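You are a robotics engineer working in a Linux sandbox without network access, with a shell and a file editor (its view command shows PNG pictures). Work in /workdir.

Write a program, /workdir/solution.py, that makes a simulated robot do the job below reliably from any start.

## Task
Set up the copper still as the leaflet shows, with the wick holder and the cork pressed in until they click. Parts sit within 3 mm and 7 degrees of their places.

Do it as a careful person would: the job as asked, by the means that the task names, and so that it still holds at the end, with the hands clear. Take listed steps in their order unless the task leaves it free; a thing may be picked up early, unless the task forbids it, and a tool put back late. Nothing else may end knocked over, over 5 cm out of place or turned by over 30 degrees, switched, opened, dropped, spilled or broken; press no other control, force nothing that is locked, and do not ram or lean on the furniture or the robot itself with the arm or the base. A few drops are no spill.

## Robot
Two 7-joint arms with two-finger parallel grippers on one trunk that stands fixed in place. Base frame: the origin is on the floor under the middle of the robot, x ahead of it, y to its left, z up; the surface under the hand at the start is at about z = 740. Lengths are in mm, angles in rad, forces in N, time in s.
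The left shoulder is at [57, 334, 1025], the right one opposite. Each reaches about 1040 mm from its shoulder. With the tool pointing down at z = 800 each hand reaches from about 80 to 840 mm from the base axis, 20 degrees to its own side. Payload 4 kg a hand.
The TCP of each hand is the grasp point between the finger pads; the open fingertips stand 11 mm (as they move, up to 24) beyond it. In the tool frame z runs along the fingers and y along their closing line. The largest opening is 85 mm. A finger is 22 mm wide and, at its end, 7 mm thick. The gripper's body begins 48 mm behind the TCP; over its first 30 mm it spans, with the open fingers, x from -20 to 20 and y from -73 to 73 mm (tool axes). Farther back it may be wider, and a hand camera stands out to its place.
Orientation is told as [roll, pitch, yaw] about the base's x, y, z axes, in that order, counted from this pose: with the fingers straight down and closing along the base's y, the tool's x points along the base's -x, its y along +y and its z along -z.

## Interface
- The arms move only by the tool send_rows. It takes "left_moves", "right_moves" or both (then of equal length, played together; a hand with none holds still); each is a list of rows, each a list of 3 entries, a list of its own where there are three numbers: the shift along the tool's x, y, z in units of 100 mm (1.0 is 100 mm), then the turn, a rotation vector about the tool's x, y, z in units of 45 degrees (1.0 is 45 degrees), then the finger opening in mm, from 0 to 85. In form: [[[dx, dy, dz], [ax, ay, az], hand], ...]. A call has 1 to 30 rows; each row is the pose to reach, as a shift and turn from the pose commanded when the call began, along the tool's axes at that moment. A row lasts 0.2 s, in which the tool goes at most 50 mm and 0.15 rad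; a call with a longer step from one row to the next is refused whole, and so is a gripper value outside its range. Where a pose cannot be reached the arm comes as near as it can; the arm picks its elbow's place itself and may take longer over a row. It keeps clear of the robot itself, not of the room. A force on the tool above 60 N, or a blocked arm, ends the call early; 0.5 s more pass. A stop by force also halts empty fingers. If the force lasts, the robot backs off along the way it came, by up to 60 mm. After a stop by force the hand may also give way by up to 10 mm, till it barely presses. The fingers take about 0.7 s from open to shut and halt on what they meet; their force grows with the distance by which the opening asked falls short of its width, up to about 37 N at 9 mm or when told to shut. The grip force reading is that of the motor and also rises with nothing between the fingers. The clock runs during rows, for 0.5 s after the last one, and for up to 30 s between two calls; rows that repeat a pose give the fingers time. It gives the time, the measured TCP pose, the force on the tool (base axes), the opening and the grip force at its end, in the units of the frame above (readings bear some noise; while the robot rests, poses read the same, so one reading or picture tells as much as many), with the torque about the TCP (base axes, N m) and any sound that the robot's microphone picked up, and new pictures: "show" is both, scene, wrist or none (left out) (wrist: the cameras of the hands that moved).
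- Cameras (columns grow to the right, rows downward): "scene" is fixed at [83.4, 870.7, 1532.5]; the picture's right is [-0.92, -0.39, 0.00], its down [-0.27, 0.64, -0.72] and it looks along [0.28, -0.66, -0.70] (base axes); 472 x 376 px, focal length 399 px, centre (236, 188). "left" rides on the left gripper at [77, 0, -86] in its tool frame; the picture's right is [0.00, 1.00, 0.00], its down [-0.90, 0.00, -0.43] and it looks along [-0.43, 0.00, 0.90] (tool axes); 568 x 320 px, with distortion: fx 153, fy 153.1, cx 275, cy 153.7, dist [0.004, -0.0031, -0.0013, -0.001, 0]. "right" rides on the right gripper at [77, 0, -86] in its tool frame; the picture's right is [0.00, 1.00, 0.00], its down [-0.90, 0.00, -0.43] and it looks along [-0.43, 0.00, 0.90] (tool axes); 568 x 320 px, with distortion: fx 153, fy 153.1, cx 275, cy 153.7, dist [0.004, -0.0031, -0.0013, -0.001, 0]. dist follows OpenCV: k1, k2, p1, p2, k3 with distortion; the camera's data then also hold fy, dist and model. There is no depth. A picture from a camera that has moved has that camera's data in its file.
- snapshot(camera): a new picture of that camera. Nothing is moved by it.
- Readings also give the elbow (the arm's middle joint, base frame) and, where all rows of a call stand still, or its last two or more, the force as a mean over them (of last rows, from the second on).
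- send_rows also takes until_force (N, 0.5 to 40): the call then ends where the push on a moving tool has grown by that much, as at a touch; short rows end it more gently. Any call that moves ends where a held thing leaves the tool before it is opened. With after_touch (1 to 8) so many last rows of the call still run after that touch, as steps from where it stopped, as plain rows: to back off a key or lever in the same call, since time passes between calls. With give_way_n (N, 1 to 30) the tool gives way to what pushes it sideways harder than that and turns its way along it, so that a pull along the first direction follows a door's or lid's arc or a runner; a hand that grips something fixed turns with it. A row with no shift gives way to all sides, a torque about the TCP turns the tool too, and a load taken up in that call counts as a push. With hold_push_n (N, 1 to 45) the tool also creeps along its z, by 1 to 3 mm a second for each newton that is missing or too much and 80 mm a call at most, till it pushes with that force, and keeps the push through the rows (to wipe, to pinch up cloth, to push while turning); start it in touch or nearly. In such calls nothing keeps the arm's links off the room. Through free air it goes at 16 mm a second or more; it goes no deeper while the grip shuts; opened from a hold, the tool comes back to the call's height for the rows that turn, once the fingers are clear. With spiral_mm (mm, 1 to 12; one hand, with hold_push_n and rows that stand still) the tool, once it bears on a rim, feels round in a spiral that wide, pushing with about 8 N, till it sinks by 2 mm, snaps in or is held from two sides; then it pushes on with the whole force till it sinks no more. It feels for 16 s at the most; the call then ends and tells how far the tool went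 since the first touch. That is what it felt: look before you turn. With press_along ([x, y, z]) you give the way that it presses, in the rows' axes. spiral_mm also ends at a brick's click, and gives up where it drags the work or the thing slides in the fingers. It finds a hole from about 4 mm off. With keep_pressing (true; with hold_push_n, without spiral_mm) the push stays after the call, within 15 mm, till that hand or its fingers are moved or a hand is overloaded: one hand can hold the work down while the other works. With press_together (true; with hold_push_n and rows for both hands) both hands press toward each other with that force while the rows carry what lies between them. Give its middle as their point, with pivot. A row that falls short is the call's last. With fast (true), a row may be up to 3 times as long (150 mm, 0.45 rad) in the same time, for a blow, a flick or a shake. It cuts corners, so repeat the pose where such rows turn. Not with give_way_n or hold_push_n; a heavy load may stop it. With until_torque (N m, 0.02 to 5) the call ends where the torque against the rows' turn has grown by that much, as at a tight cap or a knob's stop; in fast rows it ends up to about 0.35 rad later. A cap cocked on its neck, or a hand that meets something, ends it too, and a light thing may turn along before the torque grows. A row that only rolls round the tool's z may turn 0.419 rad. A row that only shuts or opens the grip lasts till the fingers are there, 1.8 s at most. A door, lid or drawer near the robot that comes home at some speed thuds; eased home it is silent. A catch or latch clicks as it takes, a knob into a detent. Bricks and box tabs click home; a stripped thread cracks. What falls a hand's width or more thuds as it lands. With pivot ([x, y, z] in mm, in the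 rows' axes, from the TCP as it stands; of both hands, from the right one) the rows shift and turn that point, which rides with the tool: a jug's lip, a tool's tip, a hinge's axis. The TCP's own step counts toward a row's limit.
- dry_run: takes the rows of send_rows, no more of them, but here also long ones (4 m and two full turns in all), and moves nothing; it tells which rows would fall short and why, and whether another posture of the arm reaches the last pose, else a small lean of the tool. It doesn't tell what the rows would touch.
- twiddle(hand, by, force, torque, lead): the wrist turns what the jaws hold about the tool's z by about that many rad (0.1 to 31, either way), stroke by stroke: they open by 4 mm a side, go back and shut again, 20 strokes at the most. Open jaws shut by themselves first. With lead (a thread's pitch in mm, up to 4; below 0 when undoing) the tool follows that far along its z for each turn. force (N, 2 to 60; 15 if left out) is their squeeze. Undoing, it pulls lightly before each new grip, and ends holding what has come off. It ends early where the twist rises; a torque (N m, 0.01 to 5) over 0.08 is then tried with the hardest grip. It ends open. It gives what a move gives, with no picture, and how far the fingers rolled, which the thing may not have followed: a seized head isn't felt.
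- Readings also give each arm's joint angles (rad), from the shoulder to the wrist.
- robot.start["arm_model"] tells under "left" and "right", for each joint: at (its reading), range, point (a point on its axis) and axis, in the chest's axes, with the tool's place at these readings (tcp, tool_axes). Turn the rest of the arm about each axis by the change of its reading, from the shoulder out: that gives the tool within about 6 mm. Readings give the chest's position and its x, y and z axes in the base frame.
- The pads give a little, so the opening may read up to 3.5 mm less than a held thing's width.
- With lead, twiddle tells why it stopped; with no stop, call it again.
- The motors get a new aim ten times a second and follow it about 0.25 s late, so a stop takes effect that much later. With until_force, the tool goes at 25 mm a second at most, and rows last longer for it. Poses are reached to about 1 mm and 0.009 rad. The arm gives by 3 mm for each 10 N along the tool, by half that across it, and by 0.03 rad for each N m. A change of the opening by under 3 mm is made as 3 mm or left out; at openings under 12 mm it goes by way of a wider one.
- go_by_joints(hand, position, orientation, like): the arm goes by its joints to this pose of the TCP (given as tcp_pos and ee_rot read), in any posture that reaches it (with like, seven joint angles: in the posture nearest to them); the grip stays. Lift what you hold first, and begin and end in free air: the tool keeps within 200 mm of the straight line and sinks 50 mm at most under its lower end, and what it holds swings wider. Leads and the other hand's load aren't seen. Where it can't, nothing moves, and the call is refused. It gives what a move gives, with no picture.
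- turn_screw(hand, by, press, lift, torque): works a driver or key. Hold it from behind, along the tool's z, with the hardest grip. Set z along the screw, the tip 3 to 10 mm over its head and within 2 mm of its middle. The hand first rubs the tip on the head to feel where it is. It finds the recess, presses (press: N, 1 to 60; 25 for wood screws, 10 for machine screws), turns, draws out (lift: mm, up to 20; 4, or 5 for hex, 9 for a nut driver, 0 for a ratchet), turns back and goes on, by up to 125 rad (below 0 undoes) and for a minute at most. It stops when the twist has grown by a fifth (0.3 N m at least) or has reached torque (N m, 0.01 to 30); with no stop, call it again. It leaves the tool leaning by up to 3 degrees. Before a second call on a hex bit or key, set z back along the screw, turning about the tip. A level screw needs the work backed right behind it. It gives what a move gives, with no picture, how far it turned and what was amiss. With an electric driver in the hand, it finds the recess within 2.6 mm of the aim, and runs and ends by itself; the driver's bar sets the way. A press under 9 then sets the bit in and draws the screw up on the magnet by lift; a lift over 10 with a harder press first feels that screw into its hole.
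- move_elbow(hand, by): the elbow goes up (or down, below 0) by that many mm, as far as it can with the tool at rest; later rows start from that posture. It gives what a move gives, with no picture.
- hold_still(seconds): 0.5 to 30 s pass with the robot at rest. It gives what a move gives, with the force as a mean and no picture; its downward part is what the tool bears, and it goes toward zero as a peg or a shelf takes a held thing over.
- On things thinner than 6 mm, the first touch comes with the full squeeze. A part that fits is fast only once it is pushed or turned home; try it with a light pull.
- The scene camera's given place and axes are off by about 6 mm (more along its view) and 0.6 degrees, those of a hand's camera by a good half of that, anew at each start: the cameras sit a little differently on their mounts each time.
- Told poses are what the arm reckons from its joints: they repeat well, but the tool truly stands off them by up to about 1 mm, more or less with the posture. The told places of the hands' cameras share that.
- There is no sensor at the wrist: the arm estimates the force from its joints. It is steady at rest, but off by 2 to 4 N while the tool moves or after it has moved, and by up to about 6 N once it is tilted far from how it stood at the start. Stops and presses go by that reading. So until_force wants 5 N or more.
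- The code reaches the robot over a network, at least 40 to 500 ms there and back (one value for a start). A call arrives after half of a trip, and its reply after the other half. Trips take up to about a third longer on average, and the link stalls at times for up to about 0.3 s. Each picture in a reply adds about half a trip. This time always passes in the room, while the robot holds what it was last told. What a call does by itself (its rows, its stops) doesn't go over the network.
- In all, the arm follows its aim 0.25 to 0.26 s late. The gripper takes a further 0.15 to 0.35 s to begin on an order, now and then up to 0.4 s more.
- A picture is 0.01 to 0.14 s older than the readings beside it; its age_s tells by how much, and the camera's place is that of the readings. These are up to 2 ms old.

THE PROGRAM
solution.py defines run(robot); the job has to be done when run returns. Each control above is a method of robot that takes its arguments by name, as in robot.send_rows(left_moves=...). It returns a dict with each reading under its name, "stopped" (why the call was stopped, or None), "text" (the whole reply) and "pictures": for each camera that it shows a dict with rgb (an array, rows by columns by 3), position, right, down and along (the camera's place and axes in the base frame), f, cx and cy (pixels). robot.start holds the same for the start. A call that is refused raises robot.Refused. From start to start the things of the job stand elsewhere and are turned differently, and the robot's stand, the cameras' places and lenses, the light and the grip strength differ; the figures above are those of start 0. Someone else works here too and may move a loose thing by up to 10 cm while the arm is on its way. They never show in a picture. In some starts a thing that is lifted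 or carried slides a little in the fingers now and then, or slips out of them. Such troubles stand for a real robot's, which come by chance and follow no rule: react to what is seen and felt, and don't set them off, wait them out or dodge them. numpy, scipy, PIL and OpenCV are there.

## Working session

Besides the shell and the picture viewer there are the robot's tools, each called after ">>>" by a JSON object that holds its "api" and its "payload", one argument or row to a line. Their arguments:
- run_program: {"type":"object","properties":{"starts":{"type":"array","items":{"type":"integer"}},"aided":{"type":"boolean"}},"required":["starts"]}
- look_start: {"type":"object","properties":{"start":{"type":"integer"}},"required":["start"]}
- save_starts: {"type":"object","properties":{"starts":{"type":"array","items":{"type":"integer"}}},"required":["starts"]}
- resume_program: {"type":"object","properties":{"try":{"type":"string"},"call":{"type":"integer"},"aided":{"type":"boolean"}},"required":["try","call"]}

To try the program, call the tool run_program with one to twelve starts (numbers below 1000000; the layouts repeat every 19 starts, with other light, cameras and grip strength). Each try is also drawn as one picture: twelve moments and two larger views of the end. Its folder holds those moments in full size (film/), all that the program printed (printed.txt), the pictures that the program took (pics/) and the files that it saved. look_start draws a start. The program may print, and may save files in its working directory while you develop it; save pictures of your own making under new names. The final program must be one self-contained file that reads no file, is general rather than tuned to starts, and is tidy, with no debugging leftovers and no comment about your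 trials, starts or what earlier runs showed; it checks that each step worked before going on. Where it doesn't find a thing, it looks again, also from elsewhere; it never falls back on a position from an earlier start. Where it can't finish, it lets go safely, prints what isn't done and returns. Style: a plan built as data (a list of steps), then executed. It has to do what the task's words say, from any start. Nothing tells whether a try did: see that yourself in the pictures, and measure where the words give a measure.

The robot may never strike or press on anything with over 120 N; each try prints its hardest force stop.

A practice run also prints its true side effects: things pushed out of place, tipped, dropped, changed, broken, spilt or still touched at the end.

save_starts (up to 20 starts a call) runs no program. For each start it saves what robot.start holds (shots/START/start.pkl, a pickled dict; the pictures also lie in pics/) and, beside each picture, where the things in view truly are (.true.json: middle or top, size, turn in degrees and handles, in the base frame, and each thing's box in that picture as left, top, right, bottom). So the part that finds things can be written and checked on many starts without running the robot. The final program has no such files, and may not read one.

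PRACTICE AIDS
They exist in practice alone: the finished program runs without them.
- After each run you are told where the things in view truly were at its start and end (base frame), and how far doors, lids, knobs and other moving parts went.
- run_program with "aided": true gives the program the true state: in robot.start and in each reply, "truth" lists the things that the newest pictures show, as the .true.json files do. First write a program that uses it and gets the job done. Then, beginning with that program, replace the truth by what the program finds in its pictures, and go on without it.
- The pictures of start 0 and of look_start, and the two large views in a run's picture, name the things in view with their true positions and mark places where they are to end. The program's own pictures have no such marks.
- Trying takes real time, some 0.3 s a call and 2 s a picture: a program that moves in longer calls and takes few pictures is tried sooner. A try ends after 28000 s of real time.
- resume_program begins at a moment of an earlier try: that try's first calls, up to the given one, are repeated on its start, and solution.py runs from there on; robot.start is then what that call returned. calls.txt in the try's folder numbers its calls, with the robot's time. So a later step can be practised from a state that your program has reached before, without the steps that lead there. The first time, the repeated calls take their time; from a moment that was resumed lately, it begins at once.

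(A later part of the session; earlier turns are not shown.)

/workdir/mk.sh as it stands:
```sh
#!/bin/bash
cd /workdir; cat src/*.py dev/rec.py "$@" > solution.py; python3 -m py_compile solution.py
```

```bash
cd /workdir && cat src/65_search.py src/70_survey.py src/75_grasp.py src/80_plan.py
```

```text
# ---------------------------------------------------------------- telling the parts apart

ON_TABLE = np.array([1, 1, 0, 0, 0, 0])
TURNING = np.array([0, 0, 0, 0, 0, 1])
LIKELY, SURE = 0.33, 0.45      # qualities of a match


def home_in(kind, place, shots, hiders, span=None):
    """From a rough place of a resting part to the true one; returns the quality (up to 1) and the pose."""
    shape, turns = kind.shape, kind.period_at(place) > 0
    shots = best_views(shots, carry(place, shape.points), 3)
    suits, place = slide(shape, place, shots, span or 6 + shape.reach / 4, hiders)
    if suits < 0.15:
        return 0.0, place
    if turns:
        centre = carry(place, shape.points.mean(0))
        place = max((slide(shape, moved(place, TURNING * yaw * min(0.3, 12 / shape.reach), centre), shots, 5, hiders)
                     for yaw in (-1, -0.5, 0, 0.5, 1)), key=first)[1]
    place, support = fit(shape, place, shots, 4 * ON_TABLE + 0.15 * TURNING * turns, hiders, (2.5, 2, 1.5, 1, 1))
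    return (support + slide(shape, place, shots, 0, hiders)[0]) / 2, place


def poses_at(kind, rests, spot, shots, hiders):
    """The three ways of resting with its middle near a spot that suit the pictures best."""
    shots, tried = best_views(shots, spot + kind.shape.points - kind.shape.middle, 2), []
    for rest in rests:
        for yaw in np.arange(0, kind.period_at(rest) + 0.01, min(0.55, 20 / kind.shape.reach)):
            place = pose(yaw=yaw) @ rest
            place[:3, 3] += np.r_[(spot - carry(place, kind.shape.middle))[:2], TABLE]
            tried.append(slide(kind.shape, place, shots, 6 + kind.shape.reach / 4, hiders))
            if tried[0][0] < 0 and len(tried) > 3 and max(tried, key=first)[0] < 0:
                break
    return [place for _, place in sorted(tried, key=first)[-3:]]


def guesses_for(name, rests, evidence, shots, hiders):
    """Places where a part may be, as (quality, thing)."""
    kind, places = KINDS[name], []
    for rest in rests:
        places += [place for score, place in evidence.matches(kind.shape, rest, kind.period_at(rest), 3) if score > 0.04]
    if kind.shape.reach < 40 and len(rests) > 1:
        spots = []
        for middle in [carry(place, kind.shape.middle) for place in places] + evidence.spots(2):
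            if all(np.linalg.norm((middle - spot)[:2]) > 12 for spot in spots):
                spots.append(middle)
        places = [place for spot in spots for place in poses_at(kind, rests, spot, shots, hiders)]
    else:
        places += [moved(place, TURNING * np.pi, carry(place, kind.shape.middle))
                   for place in places if kind.period_at(place) > THIRD]
    fits = [home_in(kind, place, shots, hiders) for place in places]
    return [(quality, Thing(name, kind.shape, place)) for quality, place in fits if quality > LIKELY]


def overlap(one, other):
    """Whether the middle of the smaller of two things lies within the larger one, seen from above."""
    small, large = sorted((one, other), key=lambda thing: thing.shape.reach)
    hull = cv2.convexHull(np.ascontiguousarray(large.body.points[:, :2]))
    return cv2.pointPolygonTest(hull, tuple(map(float, small.middle[:2])), True) > -2


def identify(names, evidence, shots, known, any_rest=False):
    """Finds these parts one by one, the surest first; returns them as (quality, thing)."""
    found, guesses, known = [], {}, list(known)
    while True:
        missing = [name for name in names if all(name != thing.name for _, thing in found)]
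        for name in missing:
            if name not in guesses:
                rests = KINDS[name].rests if any_rest else KINDS[name].usual
                guesses[name] = [guess for guess in guesses_for(name, rests, evidence, shots, known)
                                 if not any(overlap(guess[1], other) for other in known)]
        if not any(guesses[name] for name in missing):
            return found
        found.append(max((guess for name in missing for guess in guesses[name]), key=first))
        known.append(found[-1][1])
        known[-1].q = (found[-1][0], sorted([(round(g[0], 2), g[1].name) for n in missing for g in guesses[n] if overlap(g[1], known[-1]) and (g[1].name != known[-1].name or g[1].pose[:3, 2] @ known[-1].pose[:3, 2] < 0.9 or 'rack' in g[1].name and g[1].pose[:3, 0] @ known[-1].pose[:3, 0] < 0.9)])[-1:])  # DEV
        evidence.rule_out(evidence.inside(known[-1].body.points))
        guesses = {name: [guess for guess in guesses[name] if not overlap(guess[1], known[-1])] for name in missing}
        if max((guess[0] for rest in guesses.values() for guess in rest), default=0) < SURE + 0.1:
            guesses = {name: rest for name, rest in guesses.items() if rest and max(rest, key=first)[0] > SURE}


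# ---------------------------------------------------------------- getting to know the table

def best_fit(evidence, shots, shape, rest, period, outline=None, count=4):
    """Of a large shape's likeliest places the one where its edges fit best, as (quality, pose)."""
    found = [(0.0, None)]
    for score, place in evidence.matches(shape, rest, period, count):
        place, support = fit(outline or shape, place, shots, 15 * ON_TABLE + 0.1 * TURNING, spreads=(4, 3, 2, 1.5, 1))
        found.append((score + support, place))
    return max(found, key=lambda pair: pair[0])


class Crew:
    """Both hands, and what is known of the room."""

    def __init__(self, robot):
        self.link = Link(robot)
        self.hands = [Hand(self.link, "left"), Hand(self.link, "right")]
        self.hands[0].other, self.hands[1].other = self.hands[::-1]
        self.room = None

    def nearest(self, point):
        return sorted(self.hands, key=lambda hand: np.linalg.norm(point[:2] - hand.chain.shoulder[:2]))

    def overview(self):
        """Finds the table, the leaflet and the board from high above."""
        shots = [hand.look() for hand in self.hands]
        for hand in self.hands:
            hand.settle_elbow(hand.home)
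            hand.at_home = True
            shots.append(hand.look())
        for slant in (0.6, 0.9, 0.3):
            self.know_table(Evidence(shots, (0, -1000), (1400, 1100), 6, 0).table())
            middle = self.room.table.mean(0)
            for hand in self.hands:
                shots.append(hand.look_at(np.r_[middle + (120, 130 * hand.side), TABLE + 60], 450, slant, -0.4 * hand.side))
            evidence = Evidence(shots, (0, -1000), (1400, 1100), 6, 110)
            self.know_table(evidence.table())
            evidence.rule_out(~evidence.inside(self.room.table))
            upright, leaflet = best_fit(evidence, shots, LEAFLET_FOOT, pose(yaw=-0.7) @ LEAFLET_REST, 1.4, LEAFLET)
            flat, board = best_fit(evidence, shots, BOARD, np.eye(4), 2 * np.pi)
            note("overview", self.room.table.min(0).round(), self.room.table.max(0).round(), round(upright, 2), leaflet[:2, 3].round(), round(flat, 2), board[:2, 3].round(), round(np.degrees(yaw_of(board))))  # DEV
            if min(upright, flat) > 0.55:
                self.room.add(Thing("leaflet", LEAFLET, leaflet, 8))
                self.room.add(Thing("board", BOARD, board))
                self.room.floor = TABLE + 100
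                return
        raise Trouble("the board or the leaflet is not to be seen")

    def know_table(self, table):
        if table is None:
            raise Trouble("the table is not to be seen")
        self.room = Room(table)
        for hand in self.hands:
            hand.room = self.room

    def calibrate(self, hand):
        """Corrects how the hand's camera sits, by views of the board from several sides."""
        board = self.room.things["board"]
        bearing = np.arctan2(*(board.middle - hand.chain.shoulder)[1::-1])
        shots = [hand.look_at(board.middle, 210, slant, bearing + hand.side * yaw)
                 for yaw, slant in ((0.6, 0.7), (1.6, 0.15), (3.0, 0.0), (4.4, 0.3), (5.5, 0.55))]
        fits = []
        for flip in (0, np.pi):
            hand.mount.fix = np.eye(4)
            place, support = fit(BOARD, board.pose @ pose(yaw=flip), shots, 10 * ON_TABLE + 0.05 * TURNING,
                                 mount=hand.mount, spreads=(9, 7, 6, 5, 4, 3, 2, 1.5, 1, 1, 0.7))
            fits.append((support, place, hand.mount.fix))
        support, place, hand.mount.fix = max(fits, key=lambda result: result[0])
        note("calibrate", [round(f[0], 2) for f in fits], place[:2, 3].round(1), hand.mount.fix[:3, 3].round(1), np.degrees(turn_vector(hand.mount.fix[:3, :3])).round(2))  # DEV
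        board.put(place)
        return shots

    def scan(self, hand):
        """Pictures from above of the hand's half of the table."""
        low, high = self.room.table.min(0), self.room.table.max(0)
        leaflet, shots = self.room.things["leaflet"], []
        for column, y in enumerate((low[1] + high[1]) / 2 + hand.side * np.array([95, 290, 485])):
            for x in (low[0] + np.array([90, 275, 460]))[::1 if column % 2 else -1]:
                target = np.array([x, y, TABLE + 20])
                behind, beside, _ = carry(inverse(pose(leaflet.pose[:3, 3], yaw=yaw_of(leaflet.pose))), target)
                if abs(beside) < 210 and behind > -40:
                    target[0] -= behind + 40
                shots.append(hand.look_at(target, 235))
        return shots

    def evidence(self, shots, low=(0, -2000), high=(2000, 2000)):
        table = self.room.table
        return Evidence(shots, np.maximum(low, table.min(0) - (50, 0)), np.minimum(high, table.max(0)), 2.5, 100,
                        self.room.things.values(), table)

    def survey(self):
        """Finds all that is on the table."""
        self.overview()
        shots = [shot for hand in self.hands[::-1] for shot in self.calibrate(hand) + self.scan(hand)]
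        evidence = self.evidence(shots)
        for _, whole in identify(RACKS, evidence, shots, self.room.things.values()):
            rack, parts = RACKS[whole.name]
            self.room.add(Thing(whole.name, rack, whole.pose))
            for name, at in parts.items():
                self.room.add(Thing(name, KINDS[name].shape, whole.pose @ pose(at)))
        for _, thing in identify(LOOSE, evidence, shots, self.room.things.values()):
            self.room.add(thing)
        self.room.floor = TABLE + 15

    def seek(self, name, around):
        """Finds a part that is not where it was taken to be: near a point first, then all over the table."""
        self.room.things.pop(name, None)
        self.room.floor = TABLE + 100
        hand, shots = self.nearest(around)[0], []
        for offset in ((0, 0), (80, 0), (-40, 70), (-40, -70)):
            shots.append(hand.look_at(np.r_[around[:2] + offset, TABLE + 20], 235))
        found = identify([name], self.evidence(shots, around[:2] - 220, around[:2] + 220), shots,
                         self.room.things.values(), any_rest=True)
        if not found:
            shots = [shot for hand in self.hands for shot in self.scan(hand)]
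            found = identify([name], self.evidence(shots), shots, self.room.things.values(), any_rest=True)
        if not found:
            raise Trouble(f"the {name} is not to be found")
        note("seek", name, round(found[0][0], 2), found[0][1].pose[:3, 3], np.degrees(tilt_of(found[0][1].pose)))  # DEV
        self.room.floor = TABLE + 15
        return self.room.add(found[0][1])


# ---------------------------------------------------------------- choosing how to take a part

@dataclass(eq=False)
class Hold:
    """One way of having a part in the fingers: the tool's pose in the part's frame, the part's width,
    and the middle of where the pads touch it."""
    cost: float
    shape: Shape
    tool: np.ndarray
    width: float
    pivot: np.ndarray

    @cached_property
    def clean(self):
        """Whether nothing but the pads touches the part."""
        boxes = np.vstack([finger_boxes(self.width + 3), HAND_BOXES])
        return box_clearance(boxes, carry(inverse(self.tool), self.shape.points)) > 1


@dataclass
class Berth:
    """Where a part is while it is taken or let go of, and how wide the fingers open there."""
    cost: float
    place: np.ndarray
    opening: float


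@dataclass
class Transfer:
    """Which hand takes a part how, where from and where to."""
    cost: float
    hand: Hand
    hold: Hold
    start: Berth
    end: Berth


@lru_cache(maxsize=None)
def holds_of(kind):
    """The ways in which the pads get a good line on a part, in families that have the tool turned alike."""
    families = []
    for grip in kind.grips:
        line, tip = np.linspace(grip.start, grip.end, 60), fingertip(grip.width)
        span = np.linalg.norm(line[-1] - line[0])
        step = 1.5 if span < 14 else 3.0
        offsets = np.array(list(itertools.product(np.arange(-12, 13, step), (0,), np.arange(-3, 9 + min(span, 20), step))))
        for flip, lean in itertools.product((0, np.pi) if kind.period or not grip.leans else (0,),
                                            np.arange(-10, 11) / 4 if grip.leans else (0,)):
            axes, family = turn(grip.turned) @ tool_axes(flip, lean), []
            x, _, z = np.moveaxis((line - line[-1]) @ axes - offsets[:, None], -1, 0)
            touches = (np.abs(x) < PAD - 1) & (z < -1) & (z > -30)
            for i in np.flatnonzero(touches.mean(1) * span > 5):
                aside, deep = x[i, touches[i]].mean(), -z[i, touches[i]].mean()
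                cost = 10 / (touches[i].mean() * span) + abs(aside) / 15 + 1 / deep + deep / 100
                family.append(Hold(cost, kind.shape, pose(line[-1] + axes @ (offsets[i] - UP * tip), axes),
                                   grip.width, line[touches[i]].mean(0)))
            families.append(sorted(family, key=lambda hold: hold.cost))
    return [family for family in families if family]


def spins_of(kind, place):
    """The poses that a part at this place has when it is turned into itself."""
    if kind.period:
        return [place @ pose(yaw=yaw) for yaw in np.arange(0, WHOLE - 0.1, kind.period)]
    level = np.arctan2(place[2, 1], place[2, 0]) if tilt_of(place) > 0.1 else -yaw_of(place)
    return [place @ pose(yaw=level + yaw) for yaw in np.arange(36) * WHOLE / 36]


@lru_cache(maxsize=None)
def hand_skin(width, opening):
    """Points on the open fingers; and on the whole hand, with the fingertips as they close to a width."""
    fingers = np.vstack([skin(*box, 4.0) for box in finger_boxes(opening)[[0, 1, 5, 6]]])
    coarse = np.vstack([finger_boxes(opening)[[2, 3, 4, 7, 8, 9]], HAND_BOXES]) + [[-3], [3]]
    others = [skin(*box, 4.0) for box in finger_boxes(width)[::5]] + [skin(*box, 12.0) for box in coarse]
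    return len(fingers), np.vstack([fingers, *others]).T.astype(np.float32)


class Site:
    """A place where a part is to be taken or left, straight from above.  It keeps how high
    the hand has to stay round it, for several clearances."""
    CLEARANCES, DREADS = (1.5, 3, 5, 8), (np.inf, 4.0, 1.0, 0.3, 0.0)
    SPAN = 330

    def __init__(self, room, thing, place, rise=50.0):
        self.kind, self.rise = KINDS[thing.name], rise
        self.places = np.array(spins_of(self.kind, place))
        self.corner = np.r_[place[:2, 3] - self.SPAN - 0.5, 0]
        others = self.relief(np.vstack([body.points + UP * 2 * body.margin for body in room.bodies([thing])]), 13)
        self.heights = np.stack([cv2.dilate(others, disc(c)).ravel() + c / 2.5 for c in self.CLEARANCES])
        self.own = cv2.dilate(self.relief(carry(place, thing.shape.points), 5), disc(1)).ravel()
        self.turns, self.strain, self.berth = map(lru_cache(maxsize=None), (self.turns, self.strain, self.berth))

    def relief(self, points, gap):
        """The greatest height of the points over each square millimetre, with narrow gaps closed."""
        heights = np.full((2 * self.SPAN,) * 2, TABLE, np.float32)
        cells = (points - self.corner)[:, :2].astype(int)
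        within = ((cells >= 0) & (cells < 2 * self.SPAN)).all(1)
        np.maximum.at(heights, tuple(cells[within].T), points[within, 2].astype(np.float32))
        return cv2.morphologyEx(heights, cv2.MORPH_CLOSE, np.ones((gap, gap)))

    def crowding(self, tool, width, opening):
        """What it costs that the hand comes near to things."""
        fingers, points = hand_skin(width, opening)
        x, y, z = np.float32(tool[:3, :3]) @ points + np.float32(tool[:3, 3] - self.corner)[:, None]
        cells = x.astype(int) * 2 * self.SPAN + y.astype(int)
        if (z[:fingers] < self.own.take(cells[:fingers])).any():
            return np.inf
        return self.DREADS[(z > self.heights.take(cells, axis=1, mode="clip")).all(1).sum()]

    def turns(self, hand, lead):
        """The part's spins that suit a family of holds, the likeliest first, with what their slants cost."""
        tools = self.places @ lead.tool
        outward = unit((tools[0, :3, 3] - hand.chain.shoulder) * (1, 1, 0))
        tilts, rolls = np.arccos(np.clip(-tools[:, 2, 2], -1, 1)), np.abs(tools[:, 2, 1])
        costs = 0.7 * tilts ** 2 + 0.1 * (1 - tools[:, :3, 0] @ outward) + 5 * rolls ** 2
        return [(costs[i], i) for i in np.argsort(costs) if tilts[i] < 1.65 and rolls[i] < 0.55]

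    def strain(self, hand, lead, spin):
        """What the arm's posture costs for a family of holds, down there and above."""
        tools = [shifted(self.places[spin] @ lead.tool, UP * up) for up in (self.rise, 0)]
        if not hand.chain.in_reach(tools[0]) or hand.clearance(tools[0], HAND_BOXES) < ROOMY + 2:
            return np.inf
        ease = min(hand.ease(hand.chain.posture(tool)) for tool in tools)
        return 2 * max(0, 0.55 - ease) if ease > LEEWAY else np.inf

    def berth(self, hand, lead, hold):
        """The best way for a hand to be here with a hold, or None."""
        best, limit = None, 8.0
        tips = carry(hold.tool, corners(finger_boxes(hold.width)[::5]).reshape(-1, 3))
        lowest = (self.places[:, 2, :3] @ tips.T).min(1) + self.places[:, 2, 3]
        for slant, spin in self.turns(hand, lead):
            if slant >= limit:
                break
            base = slant + self.strain(hand, lead, spin) if lowest[spin] > TABLE + 0.6 else np.inf
            for extra, pinch in ((6, 1.2), (10, 0.3), (15, 0.0)):
                if base + pinch < limit:
                    opening = min(max(hold.width + extra, 14), 85)
                    cost = base + pinch + self.crowding(self.places[spin] @ hold.tool, hold.width, opening)
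                    if cost < limit:
                        best, limit = Berth(cost, self.places[spin], opening), cost - 0.03
        return best


def plan_transfer(hands, here, there, limit, backward=False):
    """The best way under the limit for one of the hands to bring a part from one site to another, or None.
    backward: the second site is the likelier one to rule a hold out."""
    best, options = None, []
    for family, hand in itertools.product(holds_of(here.kind), hands):
        turns = [site.turns(hand, family[0]) for site in (here, there)]
        if all(turns):
            options.append((family[0].cost + turns[0][0][0] + turns[1][0][0], family, hand))
    for least, family, hand in sorted(options, key=first):
        sites, lead = (there, here) if backward else (here, there), family[0]
        if least >= limit or not all(any(site.strain(hand, lead, spin) < np.inf for _, spin in site.turns(hand, lead))
                                     for site in sites):
            continue
        for hold in family:
            cost, berths = least + hold.cost - lead.cost, []
            for site in sites:
                berth = cost < limit and hold.clean and site.berth(hand, lead, hold)
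                cost += berth.cost - site.turns(hand, lead)[0][0] if berth else np.inf
                berths.append(berth)
            if cost < limit:
                best, limit = Transfer(cost, hand, hold, *berths[::-1 if backward else 1]), 0.93 * cost
    return best


def free_spots(room, thing):
    """Open places on the table, those that are roomy and near to the thing first."""
    others = np.vstack([body.points[::3, :2] for body in room.bodies([thing])])
    low, high = room.table.min(0) + 70, room.table.max(0) - 110
    grid = np.stack(np.meshgrid(*[np.arange(a, b, 25) for a, b in zip(low, high)]), -1).reshape(-1, 2)
    free = cKDTree(others).query(grid)[0] - thing.shape.reach
    worth = (np.minimum(free, 110) - np.linalg.norm(grid - thing.middle[:2], axis=1) / 8
             - np.maximum(np.linalg.norm(np.abs(grid) - (57, 250), axis=1) - 520, 0))
    spots = []
    for i in np.argsort(-worth):
        if free[i] > 20 and len(spots) < 6 and all(np.linalg.norm(grid[i] - spot) > 90 for spot in spots):
            spots.append(grid[i])
    return spots


def plan_relay(hands, thing, here, there, limit):
    """The best way to set a thing down in the open so that it can be brought on from there, or None."""
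    best, room, kind = None, hands[0].room, here.kind
    rests = sorted(kind.rests, key=lambda rest: abs(tilt_of(rest) - min(tilt_of(thing.pose), np.pi / 2)))
    for rest, spot in itertools.product(rests, free_spots(room, thing)):
        for yaw in np.arange(0, max(kind.period_at(rest), 0.1), np.pi / 3):
            place = pose(yaw=yaw) @ rest
            place[:3, 3] += (*(spot - carry(place, kind.shape.middle)[:2]), TABLE)
            stop = Site(room, thing, place)
            relay = plan_transfer(hands, here, stop, limit - 1.5)
            onward = relay and plan_transfer(hands, stop, there, limit - relay.cost, backward=True)
            if onward:
                best, limit = relay, 0.9 * (relay.cost + onward.cost)
                best.total = relay.cost + onward.cost  # DEV
        if best:
            return best
    return None


# ---------------------------------------------------------------- the plan

@dataclass(frozen=True)
class Step:
    """A part, the things that take it, where its origin ends on the board, and how deep it goes into them."""
    part: str
    onto: tuple
    seat: tuple
    depth: float
    clicks: bool = False


PLAN = [
    Step("lamp", ("board",), (BOILER_X, 0, 18), 3.5),
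    Step("flask", ("board",), (COOLER_X, 0, 18), 3.5),
    Step("wick holder", ("lamp",), (BOILER_X, 0, 37), 8, clicks=True),
    Step("funnel", ("flask",), (COOLER_X, 0, 58), 10),
    *[Step(leg, ("board",), tuple(socket), 12) for leg, socket in zip(LEGS, thirds(52, BOILER_X, 20))],
    Step("trivet", ("board",), (BOILER_X, 0, 72), 10),
    Step("tripod", ("board",), (COOLER_X, 0, 18), 8),
    Step("boiler", ("trivet",), (BOILER_X, 0, 77), 7),
    Step("can", ("tripod",), (COOLER_X, 0, 102), 8),
    Step("sieve", ("boiler",), (BOILER_X, 0, 132), 14),
    Step("coil", ("can",), (COOLER_X, 0, 92), 20),
    Step("column", ("boiler",), (BOILER_X, 0, 136), 10),
    Step("lid", ("coil",), (COOLER_X, 0, 190), 28),
    Step("basket", ("column",), (BOILER_X, 0, 146), 46),
    Step("dome", ("column",), (BOILER_X, 0, 184), 8),
    Step("pipe", ("dome", "coil"), (5, 0, 210), 10),
    Step("cork", ("pipe",), (BOILER_X, 0, 262), 8, clicks=True),
    Step("thermometer", ("cork",), (BOILER_X, 0, 263.5), 20)]
```

```bash
cd /workdir && cat src/85_build.py dev/rec.py dev/e8.py t24.py fake.py ed.py
```

```text
# ---------------------------------------------------------------- handling the parts

class Lost(Trouble):
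    """A part is not where it was taken to be."""


PECKS = [np.zeros(3)] + [reach * np.array([np.cos(a), np.sin(a), 0]) for reach, start in ((1.4, 0), (2.8, 0.5))
                         for a in start + np.array([0, 3, 1, 4, 2, 5]) * np.pi / 3]


def mouth_of(thing):
    """Where the thing takes the next part, in its own frame."""
    return np.array([-67.0 if thing.name == "pipe" else 0, 0, thing.shape.points[:, 2].max()])


class Builder(Crew):
    """Carries out the steps of the plan."""

    def others(self, thing):
        return [other for other in [*self.room.things.values(), *(hand.load for hand in self.hands)]
                if other and other is not thing]

    def nominal(self, name):
        return self.room.things["board"].pose @ pose(next(step.seat for step in PLAN if step.part == name))

    # -- taking

    def sight(self, thing, shots, turns):
        """Corrects a thing's pose by pictures from straight above; returns how well its edges fit."""
        place, support = fit(thing.shape, thing.pose, shots, (3, 3, 2, 0, 0, 0.1 * turns), self.others(thing))
        note("sight", thing.name, round(support, 2), place[:3, 3] - thing.pose[:3, 3], round(np.degrees(turn_vector(place[:3, :3] @ thing.pose[:3, :3].T)[2]), 1), show=[(thing.name, place)])  # DEV
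        thing.put(shifted(place, UP * (thing.pose - place)[2, 3]))
        return support

    def locate(self, hand, thing, facing):
        """Looks at a loose thing from close above and corrects its pose."""
        top = np.r_[thing.middle[:2], thing.body.high[2]]
        shot = hand.look_at(top, 110 + thing.shape.reach / 2, 0.0, facing)
        if self.sight(thing, [shot], KINDS[thing.name].period_at(thing.pose) > 0) < 0.25:
            raise Lost(f"the {thing.name} has been moved")

    def choose(self, thing, goal, rise):
        """The next transfer that brings a thing toward its goal, and whether it gets there with it."""
        here, there = Site(self.room, thing, thing.pose), Site(self.room, thing, goal, rise)
        direct = plan_transfer(self.hands, here, there, 12)
        relay = (not direct or direct.start.cost > 1.5) and plan_relay(
            self.hands, thing, here, there, direct.cost + 1 if direct else 18)
        if not (direct or relay):
            raise Trouble(f"there is no way to take the {thing.name}")
        rough = relay or direct
        self.locate(rough.hand, thing, heading_of(rough.start.place @ rough.hold.tool))
        there = Site(self.room, thing, relay.end.place) if relay else there
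        plan = plan_transfer([rough.hand], Site(self.room, thing, thing.pose), there, 14)
        if not plan:
            raise Trouble(f"the {thing.name} lies otherwise than it seemed")
        note("plan", "relay" if relay else "", plan.hand.name, np.array([plan.hold.cost, plan.start.cost, plan.end.cost]), "tilts", np.degrees([np.pi - tilt_of(b.place @ plan.hold.tool) for b in (plan.start, plan.end)]).round(), "w", plan.hold.width, plan.start.opening, plan.end.opening)  # DEV
        return plan, not relay

    def pick(self, thing, plan):
        hand, hold, place = plan.hand, plan.hold, plan.start.place
        tool, hand.opening = place @ hold.tool, plan.start.opening
        hand.travel(hand.clear_above(tool, 20))
        seen, support = fit(thing.shape, place, [hand.look()], 3 * ON_TABLE, self.others(thing))
        note("hover", round(support, 2), (seen[:3, 3] - place[:3, 3]) @ tool[:3, :3], show=[(thing.name, seen)])  # DEV
        if support < 0.2 or np.linalg.norm(seen[:3, 3] - place[:3, 3]) > 4:
            raise Lost(f"the {thing.name} has been moved")
        if hand.feel_to(tool, 5, 9) > 2.5:
            hand.rise()
            raise Lost(f"the fingers met something on their way to the {thing.name}")
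        e0 = (hand.pose[:3, 3] - tool[:3, 3]) @ tool[:3, :3]  # DEV
        hand.grip(0)
        note("grip", e0, (hand.pose[:3, 3] - tool[:3, 3]) @ tool[:3, :3], "gap", round(hand.gap - hold.width, 1), hand.reading("force"))  # DEV
        if not -4.5 < hand.gap - hold.width < 3:
            hand.grip(plan.start.opening)
            hand.rise()
            raise Lost(f"the fingers did not get the {thing.name}")
        planned, seen = inverse(hold.tool), inverse(hand.pose) @ place
        slip = np.r_[carry(seen, hold.pivot) - carry(planned, hold.pivot), turn_vector(seen[:3, :3] @ planned[:3, :3].T)]
        hand.hold, hand.pivot = moved(planned, slip * (1, 0, 1, 0, 1, 0), carry(planned, hold.pivot)), hold.pivot
        hand.load = self.room.things.pop(thing.name)
        hand.seen = None
        self.check_hold(hand, hand.look(), "gripped")
        hand.rise()

    def check_hold(self, hand, shot, tag=""):
        """Corrects how the load sits in the fingers, if a picture shows that it has slid."""
        thing = hand.load
        frame = pose(carry(thing.pose, hand.pivot), shot.tool[:3, :3])
        slack = np.array([2, 1, 2, 0.005, 0.1, 0.03 if KINDS[thing.name].period else 0.005])
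        start = thing.pose if hand.seen is None else shot.tool @ hand.seen
        held, s0 = fit(thing.shape, start, [shot], slack * (0.1, 1, 0.1, 1, 0.05, 1), self.others(thing), (2, 1.5, 1, 1), frame)
        seen, support = fit(thing.shape, start, [shot], slack, self.others(thing), (4, 3, 2, 1.5, 1, 1), frame)
        d, d0 = [inverse(frame) @ p @ inverse(thing.pose) @ frame for p in (seen, held)]  # DEV
        tip = np.linalg.norm(seen[:3, 3] - held[:3, 3])
        note("hold", tag, round(s0, 2), d0[:3, 3], np.degrees(turn_vector(d0[:3, :3]))[1:], round(support, 2), d[:3, 3], np.degrees(turn_vector(d[:3, :3]))[1:], "tip", round(tip, 1), "gap", round(hand.gap, 1), show=[(thing.name, seen)], expect=thing.pose)  # DEV
        if hand.seen is None:
            hand.seen = inverse(shot.tool) @ held
            hand.hold[1, 3] += (carry(hand.seen, hand.pivot) - carry(hand.hold, hand.pivot))[1]
        elif tip > 2 and support > s0 + 0.1:
            note("slid")  # DEV
            hand.hold = hand.seen = inverse(shot.tool) @ seen

    # -- setting down

    def measure(self, hand, step, facing):
        """The pose in which a part fits the things that are to take it, as this hand's camera sees them."""
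        board, parents = self.room.things["board"], [self.room.things[name] for name in step.onto]
        if parents == [board]:
            shot = hand.look_at(carry(board.pose, (*step.seat[:2], 25)), 140, 0.0, facing)
            self.check_hold(hand, shot, "view")
            self.sight(board, [shot], 0.1)
            return board.pose @ pose(step.seat)
        should, are = [], []
        for parent in parents:
            shot = hand.look_at(carry(parent.pose, mouth_of(parent)), 140, 0.0, facing)
            self.check_hold(hand, shot, "view")
            self.sight(board, [shot], 0.1)
            self.sight(parent, [shot], 0)
            should.append(carry(self.nominal(parent.name), mouth_of(parent)) * (1, 1, 0))
            are.append(carry(parent.pose, mouth_of(parent)) * (1, 1, 0))
            note("parent", parent.name, (are[-1] - should[-1])[:2])  # DEV
        centre, off = np.mean(should, 0), np.mean(are, 0) - np.mean(should, 0)
        yaw = np.cross(should - centre, np.subtract(are, should))[:, 2].sum() / (np.square(should - centre).sum() + 1)
        return moved(self.nominal(step.part), np.r_[off, UP * yaw], centre)

    def insert(self, hand, step, place):
        """Lowers the load into its seat; where it meets a rim, it feels round for the way in."""
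        place = shifted(place, OFFSET())  # DEV
        hand.travel(hand.clear_above(place @ inverse(hand.hold), step.depth + 4))
        for attempt in range(4):
            self.check_hold(hand, hand.look(), "above")
            tool = place @ inverse(hand.hold)
            if hand.feel_to(shifted(tool, UP * (step.depth + 2)), 5, 9) < 2:
                left = hand.feel_to(shifted(tool, -UP * 3), 1.3, 6) - 3
                note("insert", "err", (hand.pose[:3, 3] - tool[:3, 3])[:2], "left", round(left, 1), hand.reading("force"), hand.reading("torque") * 100, hand.link.readings["stopped"] is not None)  # DEV
                if left > max(2.0, step.depth * 0.4) or step.clicks:
                    self.check_hold(hand, hand.look(), "rim")
                    t0 = hand.link.readings["t"]  # DEV
                    reply = hand.push(25 if step.clicks else 8, 4)
                    left = hand.pose[2, 3] - tool[2, 3]
                    note("spiral", hand.pose[:3, 3] - tool[:3, 3], hand.reading("force"), round(reply["t"] - t0), said(reply))  # DEV
                    self.check_hold(hand, hand.look(), "after")
                if left < max(2.0, step.depth * 0.4):
                    return
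            hand.rise()
        raise Trouble(f"the {step.part} does not go in")

    def let_go(self, hand, opening):
        thing = hand.load
        thing.put(hand.pose @ hand.hold)
        hand.load = None
        self.room.add(thing)
        hand.grip(opening)
        hand.rise()

    def set_down(self, hand, plan):
        tool = plan.end.place @ inverse(hand.hold)
        hand.travel(hand.clear_above(tool, 15))
        self.check_hold(hand, hand.look(), "above")
        hand.feel_to(shifted(plan.end.place @ inverse(hand.hold), -UP * 0.5), 3, 7)
        thing = hand.load
        self.let_go(hand, plan.end.opening)
        thing.put(plan.end.place)

    def press(self, hand, thing):
        """Pushes a part home with the shut fingertips, till it clicks."""
        top = carry(thing.pose, mouth_of(thing)) + UP * fingertip(0)
        hand.opening = 0
        tools = [pose(top, tool_axes(heading_of(hand.aim) + yaw, lean))
                 for lean in (0, 0.2, -0.2, 0.4, -0.4) for yaw in np.array([0, 1, -1, 2, -2, 3, -3, 4, -4, 6]) * np.pi / 6]
        tool = next((tool for tool in tools if hand.ease(hand.chain.posture(shifted(tool, UP * 25))) > LEEWAY + 0.1), None)
        if tool is None:
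            raise Trouble(f"the {thing.name} is out of reach")
        hand.travel(hand.clear_above(tool, 15))
        left = hand.feel_to(shifted(tool, -UP * 8), 2, 7) - 8
        before = said(hand.link.readings)  # DEV
        reply = hand.push(38)
        note("press", round(left, 1), round(hand.pose[2, 3] - tool[2, 3], 1), hand.reading("force"), before, said(reply))  # DEV
        hand.rise()
        hand.opening = 30

    def inspect(self, hand, step):
        """Looks whether a part sits in its place."""
        thing = self.room.things[step.part]
        nominal = self.nominal(step.part)
        shots = [hand.look(), hand.look_at(np.r_[thing.middle[:2], thing.body.high[2]], 125, 0.0, heading_of(hand.aim))]
        start = pose(np.r_[thing.pose[:2, 3], nominal[2, 3]], yaw=yaw_of(thing.pose))
        place, support = fit(thing.shape, start, shots, (2, 2, 2, 0.04, 0.04, 0.05 * (KINDS[step.part].period > 0)), self.others(thing))
        note("inspect", round(support, 2), "moved", place[:2, 3] - start[:2, 3], "off", place[:3, 3] - nominal[:3, 3], "tilt", round(np.degrees(tilt_of(place)), 1), show=[(thing.name, place)], shots=2)  # DEV
        thing.put(pose(np.r_[place[:2, 3], nominal[2, 3]], yaw=yaw_of(place)))

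    def fetch_and_fit(self, step):
        thing = self.room.things.get(step.part) or self.seek(step.part, self.room.things["board"].middle)
        short = UP * 3.5 * step.clicks
        plan, arrives = self.choose(thing, shifted(self.nominal(step.part), short), step.depth + 25)
        hand, before = plan.hand, self.nominal(step.part)
        self.pick(thing, plan)
        if not arrives:
            self.set_down(hand, plan)
            return False
        seat = self.measure(hand, step, heading_of(plan.end.place @ plan.hold.tool))
        self.insert(hand, step, seat @ inverse(before) @ plan.end.place)
        self.let_go(hand, plan.end.opening)
        if step.clicks:
            thing.put(shifted(thing.pose, -short))
            self.press(hand, thing)
        self.inspect(hand, step)
        return True

    def carry_out(self, step):
        note("STEP", step.part)  # DEV
        for _ in range(6):
            try:
                if self.fetch_and_fit(step):
                    return
            except Dropped as reason:
                note("TROUBLE", reason)  # DEV
                hand = next(hand for hand in self.hands if hand.load)
                hand.load, hand.opening = None, 40
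                self.seek(step.part, hand.pose[:3, 3])
            except Lost as reason:
                note("TROUBLE", reason)  # DEV
                self.seek(step.part, self.room.things[step.part].middle)
        raise Trouble("it did not work out in several attempts")


import pickle as _pk, time as _time
np.set_printoptions(precision=1, suppress=True, linewidth=200, floatmode='fixed')
_REC=[None]
class Rec:
    """records all calls"""
    def __init__(s,robot):
        s._r=robot;s.start=robot.start;s.Refused=robot.Refused;s.tag='';s.f=open('log.pkl','wb');s.last=robot.start;s.n=0;s.put(('start',{},robot.start));_REC[0]=s;s.crew=None;s.txt=open('notes.txt','w')
    def put(s,x): _pk.dump(x,s.f);s.f.flush()
    def __getattr__(s,n):
        f=getattr(s._r,n)
        def g(**kw):
            t=_time.time();r=f(**kw);r['real']=_time.time()-t;r['tag']=s.tag;s.n+=1
            if 'left_tcp_pos' not in r: s.put((n,kw,{**{k:v for k,v in s.last.items() if k.startswith(('left_','right_','t'))},**r,'noread':1}))
            else: s.last=r;s.put((n,kw,r))
            return r
        return g
def state_of(c):
    return dict(fix={h.name:h.mount.fix for h in c.hands},table=c.room.table,things={k:t.pose for k,t in c.room.things.items()},opening={h.name:h.opening for h in c.hands},home={h.name:h.at_home for h in c.hands},loads={h.name:(h.load.name,h.hold,h.pivot) for h in c.hands if h.load})
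def note(*a,**k):
    s=_REC[0]
    if not s: return
    line=' '.join(str(x) for x in (s.n,)+a);print(line,file=s.txt,flush=True)
    if a[0] in('TROUBLE','seek','END'): print(line)
    s.put(('note',dict(k,line=line,what=a[0],state=state_of(s.crew) if s.crew and s.crew.room else None),{}))
def said(r): return [l for l in r["text"].split("\n") if not l.startswith(("left_", "right_", "chest", "t:","left j","right j"))]
import os as _os
_K=int((_os.getcwd().split('start')+['0'])[1]);_rng=np.random.default_rng(_K)
def OFFSET(): return np.zeros(3)
def run(robot):
    import traceback
    t0=_time.process_time();rec=Rec(robot);c=rec.crew=Builder(rec)
    try:
        c.survey();note('END','survey cpu',round(_time.process_time()-t0),set(LOOSE)-set(c.room.things))
        for step in PLAN: c.carry_out(step)
    except Exception as e: note('END',step.part if 'step' in dir() else '',repr(e),traceback.format_exc() if not isinstance(e,Trouble) else '')
    note('END','cpu',round(_time.process_time()-t0),'t',rec.last['t'])
def OFFSET():
    a=_rng.uniform(0,6.3);o=2.3*np.array([np.cos(a),np.sin(a),0])*(_K>=19)
    if _K>=19: note('offset',o[:2])
    return o
# dry run of motion on the fake robot (no vision)
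from t20 import *
import vt,fake,t20
G=Builder.carry_out.__globals__
G['fit']=lambda shape,place,*a,**k:(place,.7);G['home_in']=lambda kind,place,*a,**k:(.7,place)
G['Shot']=lambda pic,tool,gap,mount:type('S',(),{'tool':tool})
for k in map(int,sys.argv[1:]):
    f,c=setup(k);c.__class__=Builder;t=time.time()
    f.r['left_force']=f.r['right_force']=[0,0,0];f.r['stopped']=None;f.r['left_torque']=f.r['right_torque']=[0,0,0]
    for h in c.hands: h.settle_elbow(h.home);h.at_home=True
    op=Builder.pick
    def pick(s,thing,plan): f.width=plan.hold.width;op(s,thing,plan)
    c.pick=lambda *a:pick(c,*a)
    try:
        for st in PLAN: c.carry_out(st)
    except Trouble as e: import traceback;print('  ',st.part,e,[(x.name,x.lineno) for x in traceback.extract_tb(e.__traceback__)][2:],[h.aim[:3,3].round() for h in c.hands])
    print(k,f.n,'calls',round(f.t),'sim s',round(time.time()-t),'cpu',flush=True)
from vt import *
class Fake:
    class Refused(Exception): pass
    def __init__(f,k):
        s=f.start=pickle.load(open(f'/workdir/shots/{k%19}/start.pkl','rb'));f.r=dict(s);f.n=0;f.t=0
        f.ch={n:Chain(s['arm_model'][n],np.array(s['chest position'])) for n in('left','right')};f.q={n:f.ch[n].rest.copy() for n in f.ch};f.aim={n:f.ch[n].tool for n in f.ch}
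    def set(f,n,P,g=None):
        f.aim[n]=P;f.r=dict(f.r);f.r.update({n+'_tcp_pos':P[:3,3].tolist(),n+'_ee_rot':Rotation.from_matrix(P[:3,:3]@tool_axes(0)).as_euler('xyz').tolist(),n+'_joint angles':f.q[n].tolist()})
        if g is not None: f.r[n+'_finger_gap']=g
    def send_rows(f,**k):
        f.n+=1
        for n in f.ch:
            if n+'_moves' not in k: continue
            A=L=f.aim[n];assert len(k[n+'_moves'])<=30;f.t+=.8+.2*len(k[n+'_moves'])
            for d,a,g in k[n+'_moves']:
                P=A@pose(np.array(d)*100,turn(np.array(a)*np.pi/4));q=f.ch[n].step(f.q[n],P)
                D=inverse(L)@P;assert np.linalg.norm(D[:3,3])<=50 and np.linalg.norm(turn_vector(D[:3,:3]))<=.15,D;L=P
                if f.ch[n].leeway(q)<0: print('LEEWAY',n,P[:3,3].round(),q)
                if q is not None: f.q[n]=q
            f.set(n,P,g if g or not hasattr(f,"width") else f.width)
        return dict(f.r)
    def go_by_joints(f,hand,position,orientation,like):
        f.n+=1;f.t+=2;f.q[hand]=np.array(like);f.set(hand,pose(position,Rotation.from_euler('xyz',orientation).as_matrix()@tool_axes(0)));return dict(f.r)
    def snapshot(f,camera): f.n+=1;f.t+=.5;return {'pictures':f.start['pictures'],'text':''}
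def sub(f,a,b,n=1):
    f='/workdir/src/'+f if not f.startswith(('/','dev')) else f
    s=open(f).read();assert s.count(a)>=1,(f,a);open(f,'w').write(s.replace(a,b) if n==0 else s.replace(a,b,n))
def cut(f,a,b,new):
    f='/workdir/src/'+f
    s=open(f).read();i=s.index(a);j=s.index(b,i+1) if b else len(s);open(f,'w').write(s[:i]+new+s[j:])
```

```bash
cd /workdir && ./mk.sh dev/e8.py && wc -l solution.py && free -m
```

```text
1934 solution.py
               total        used        free      shared  buff/cache   available
Mem:            3984         331        3511          13         362        3652
Swap:              0           0           0
```

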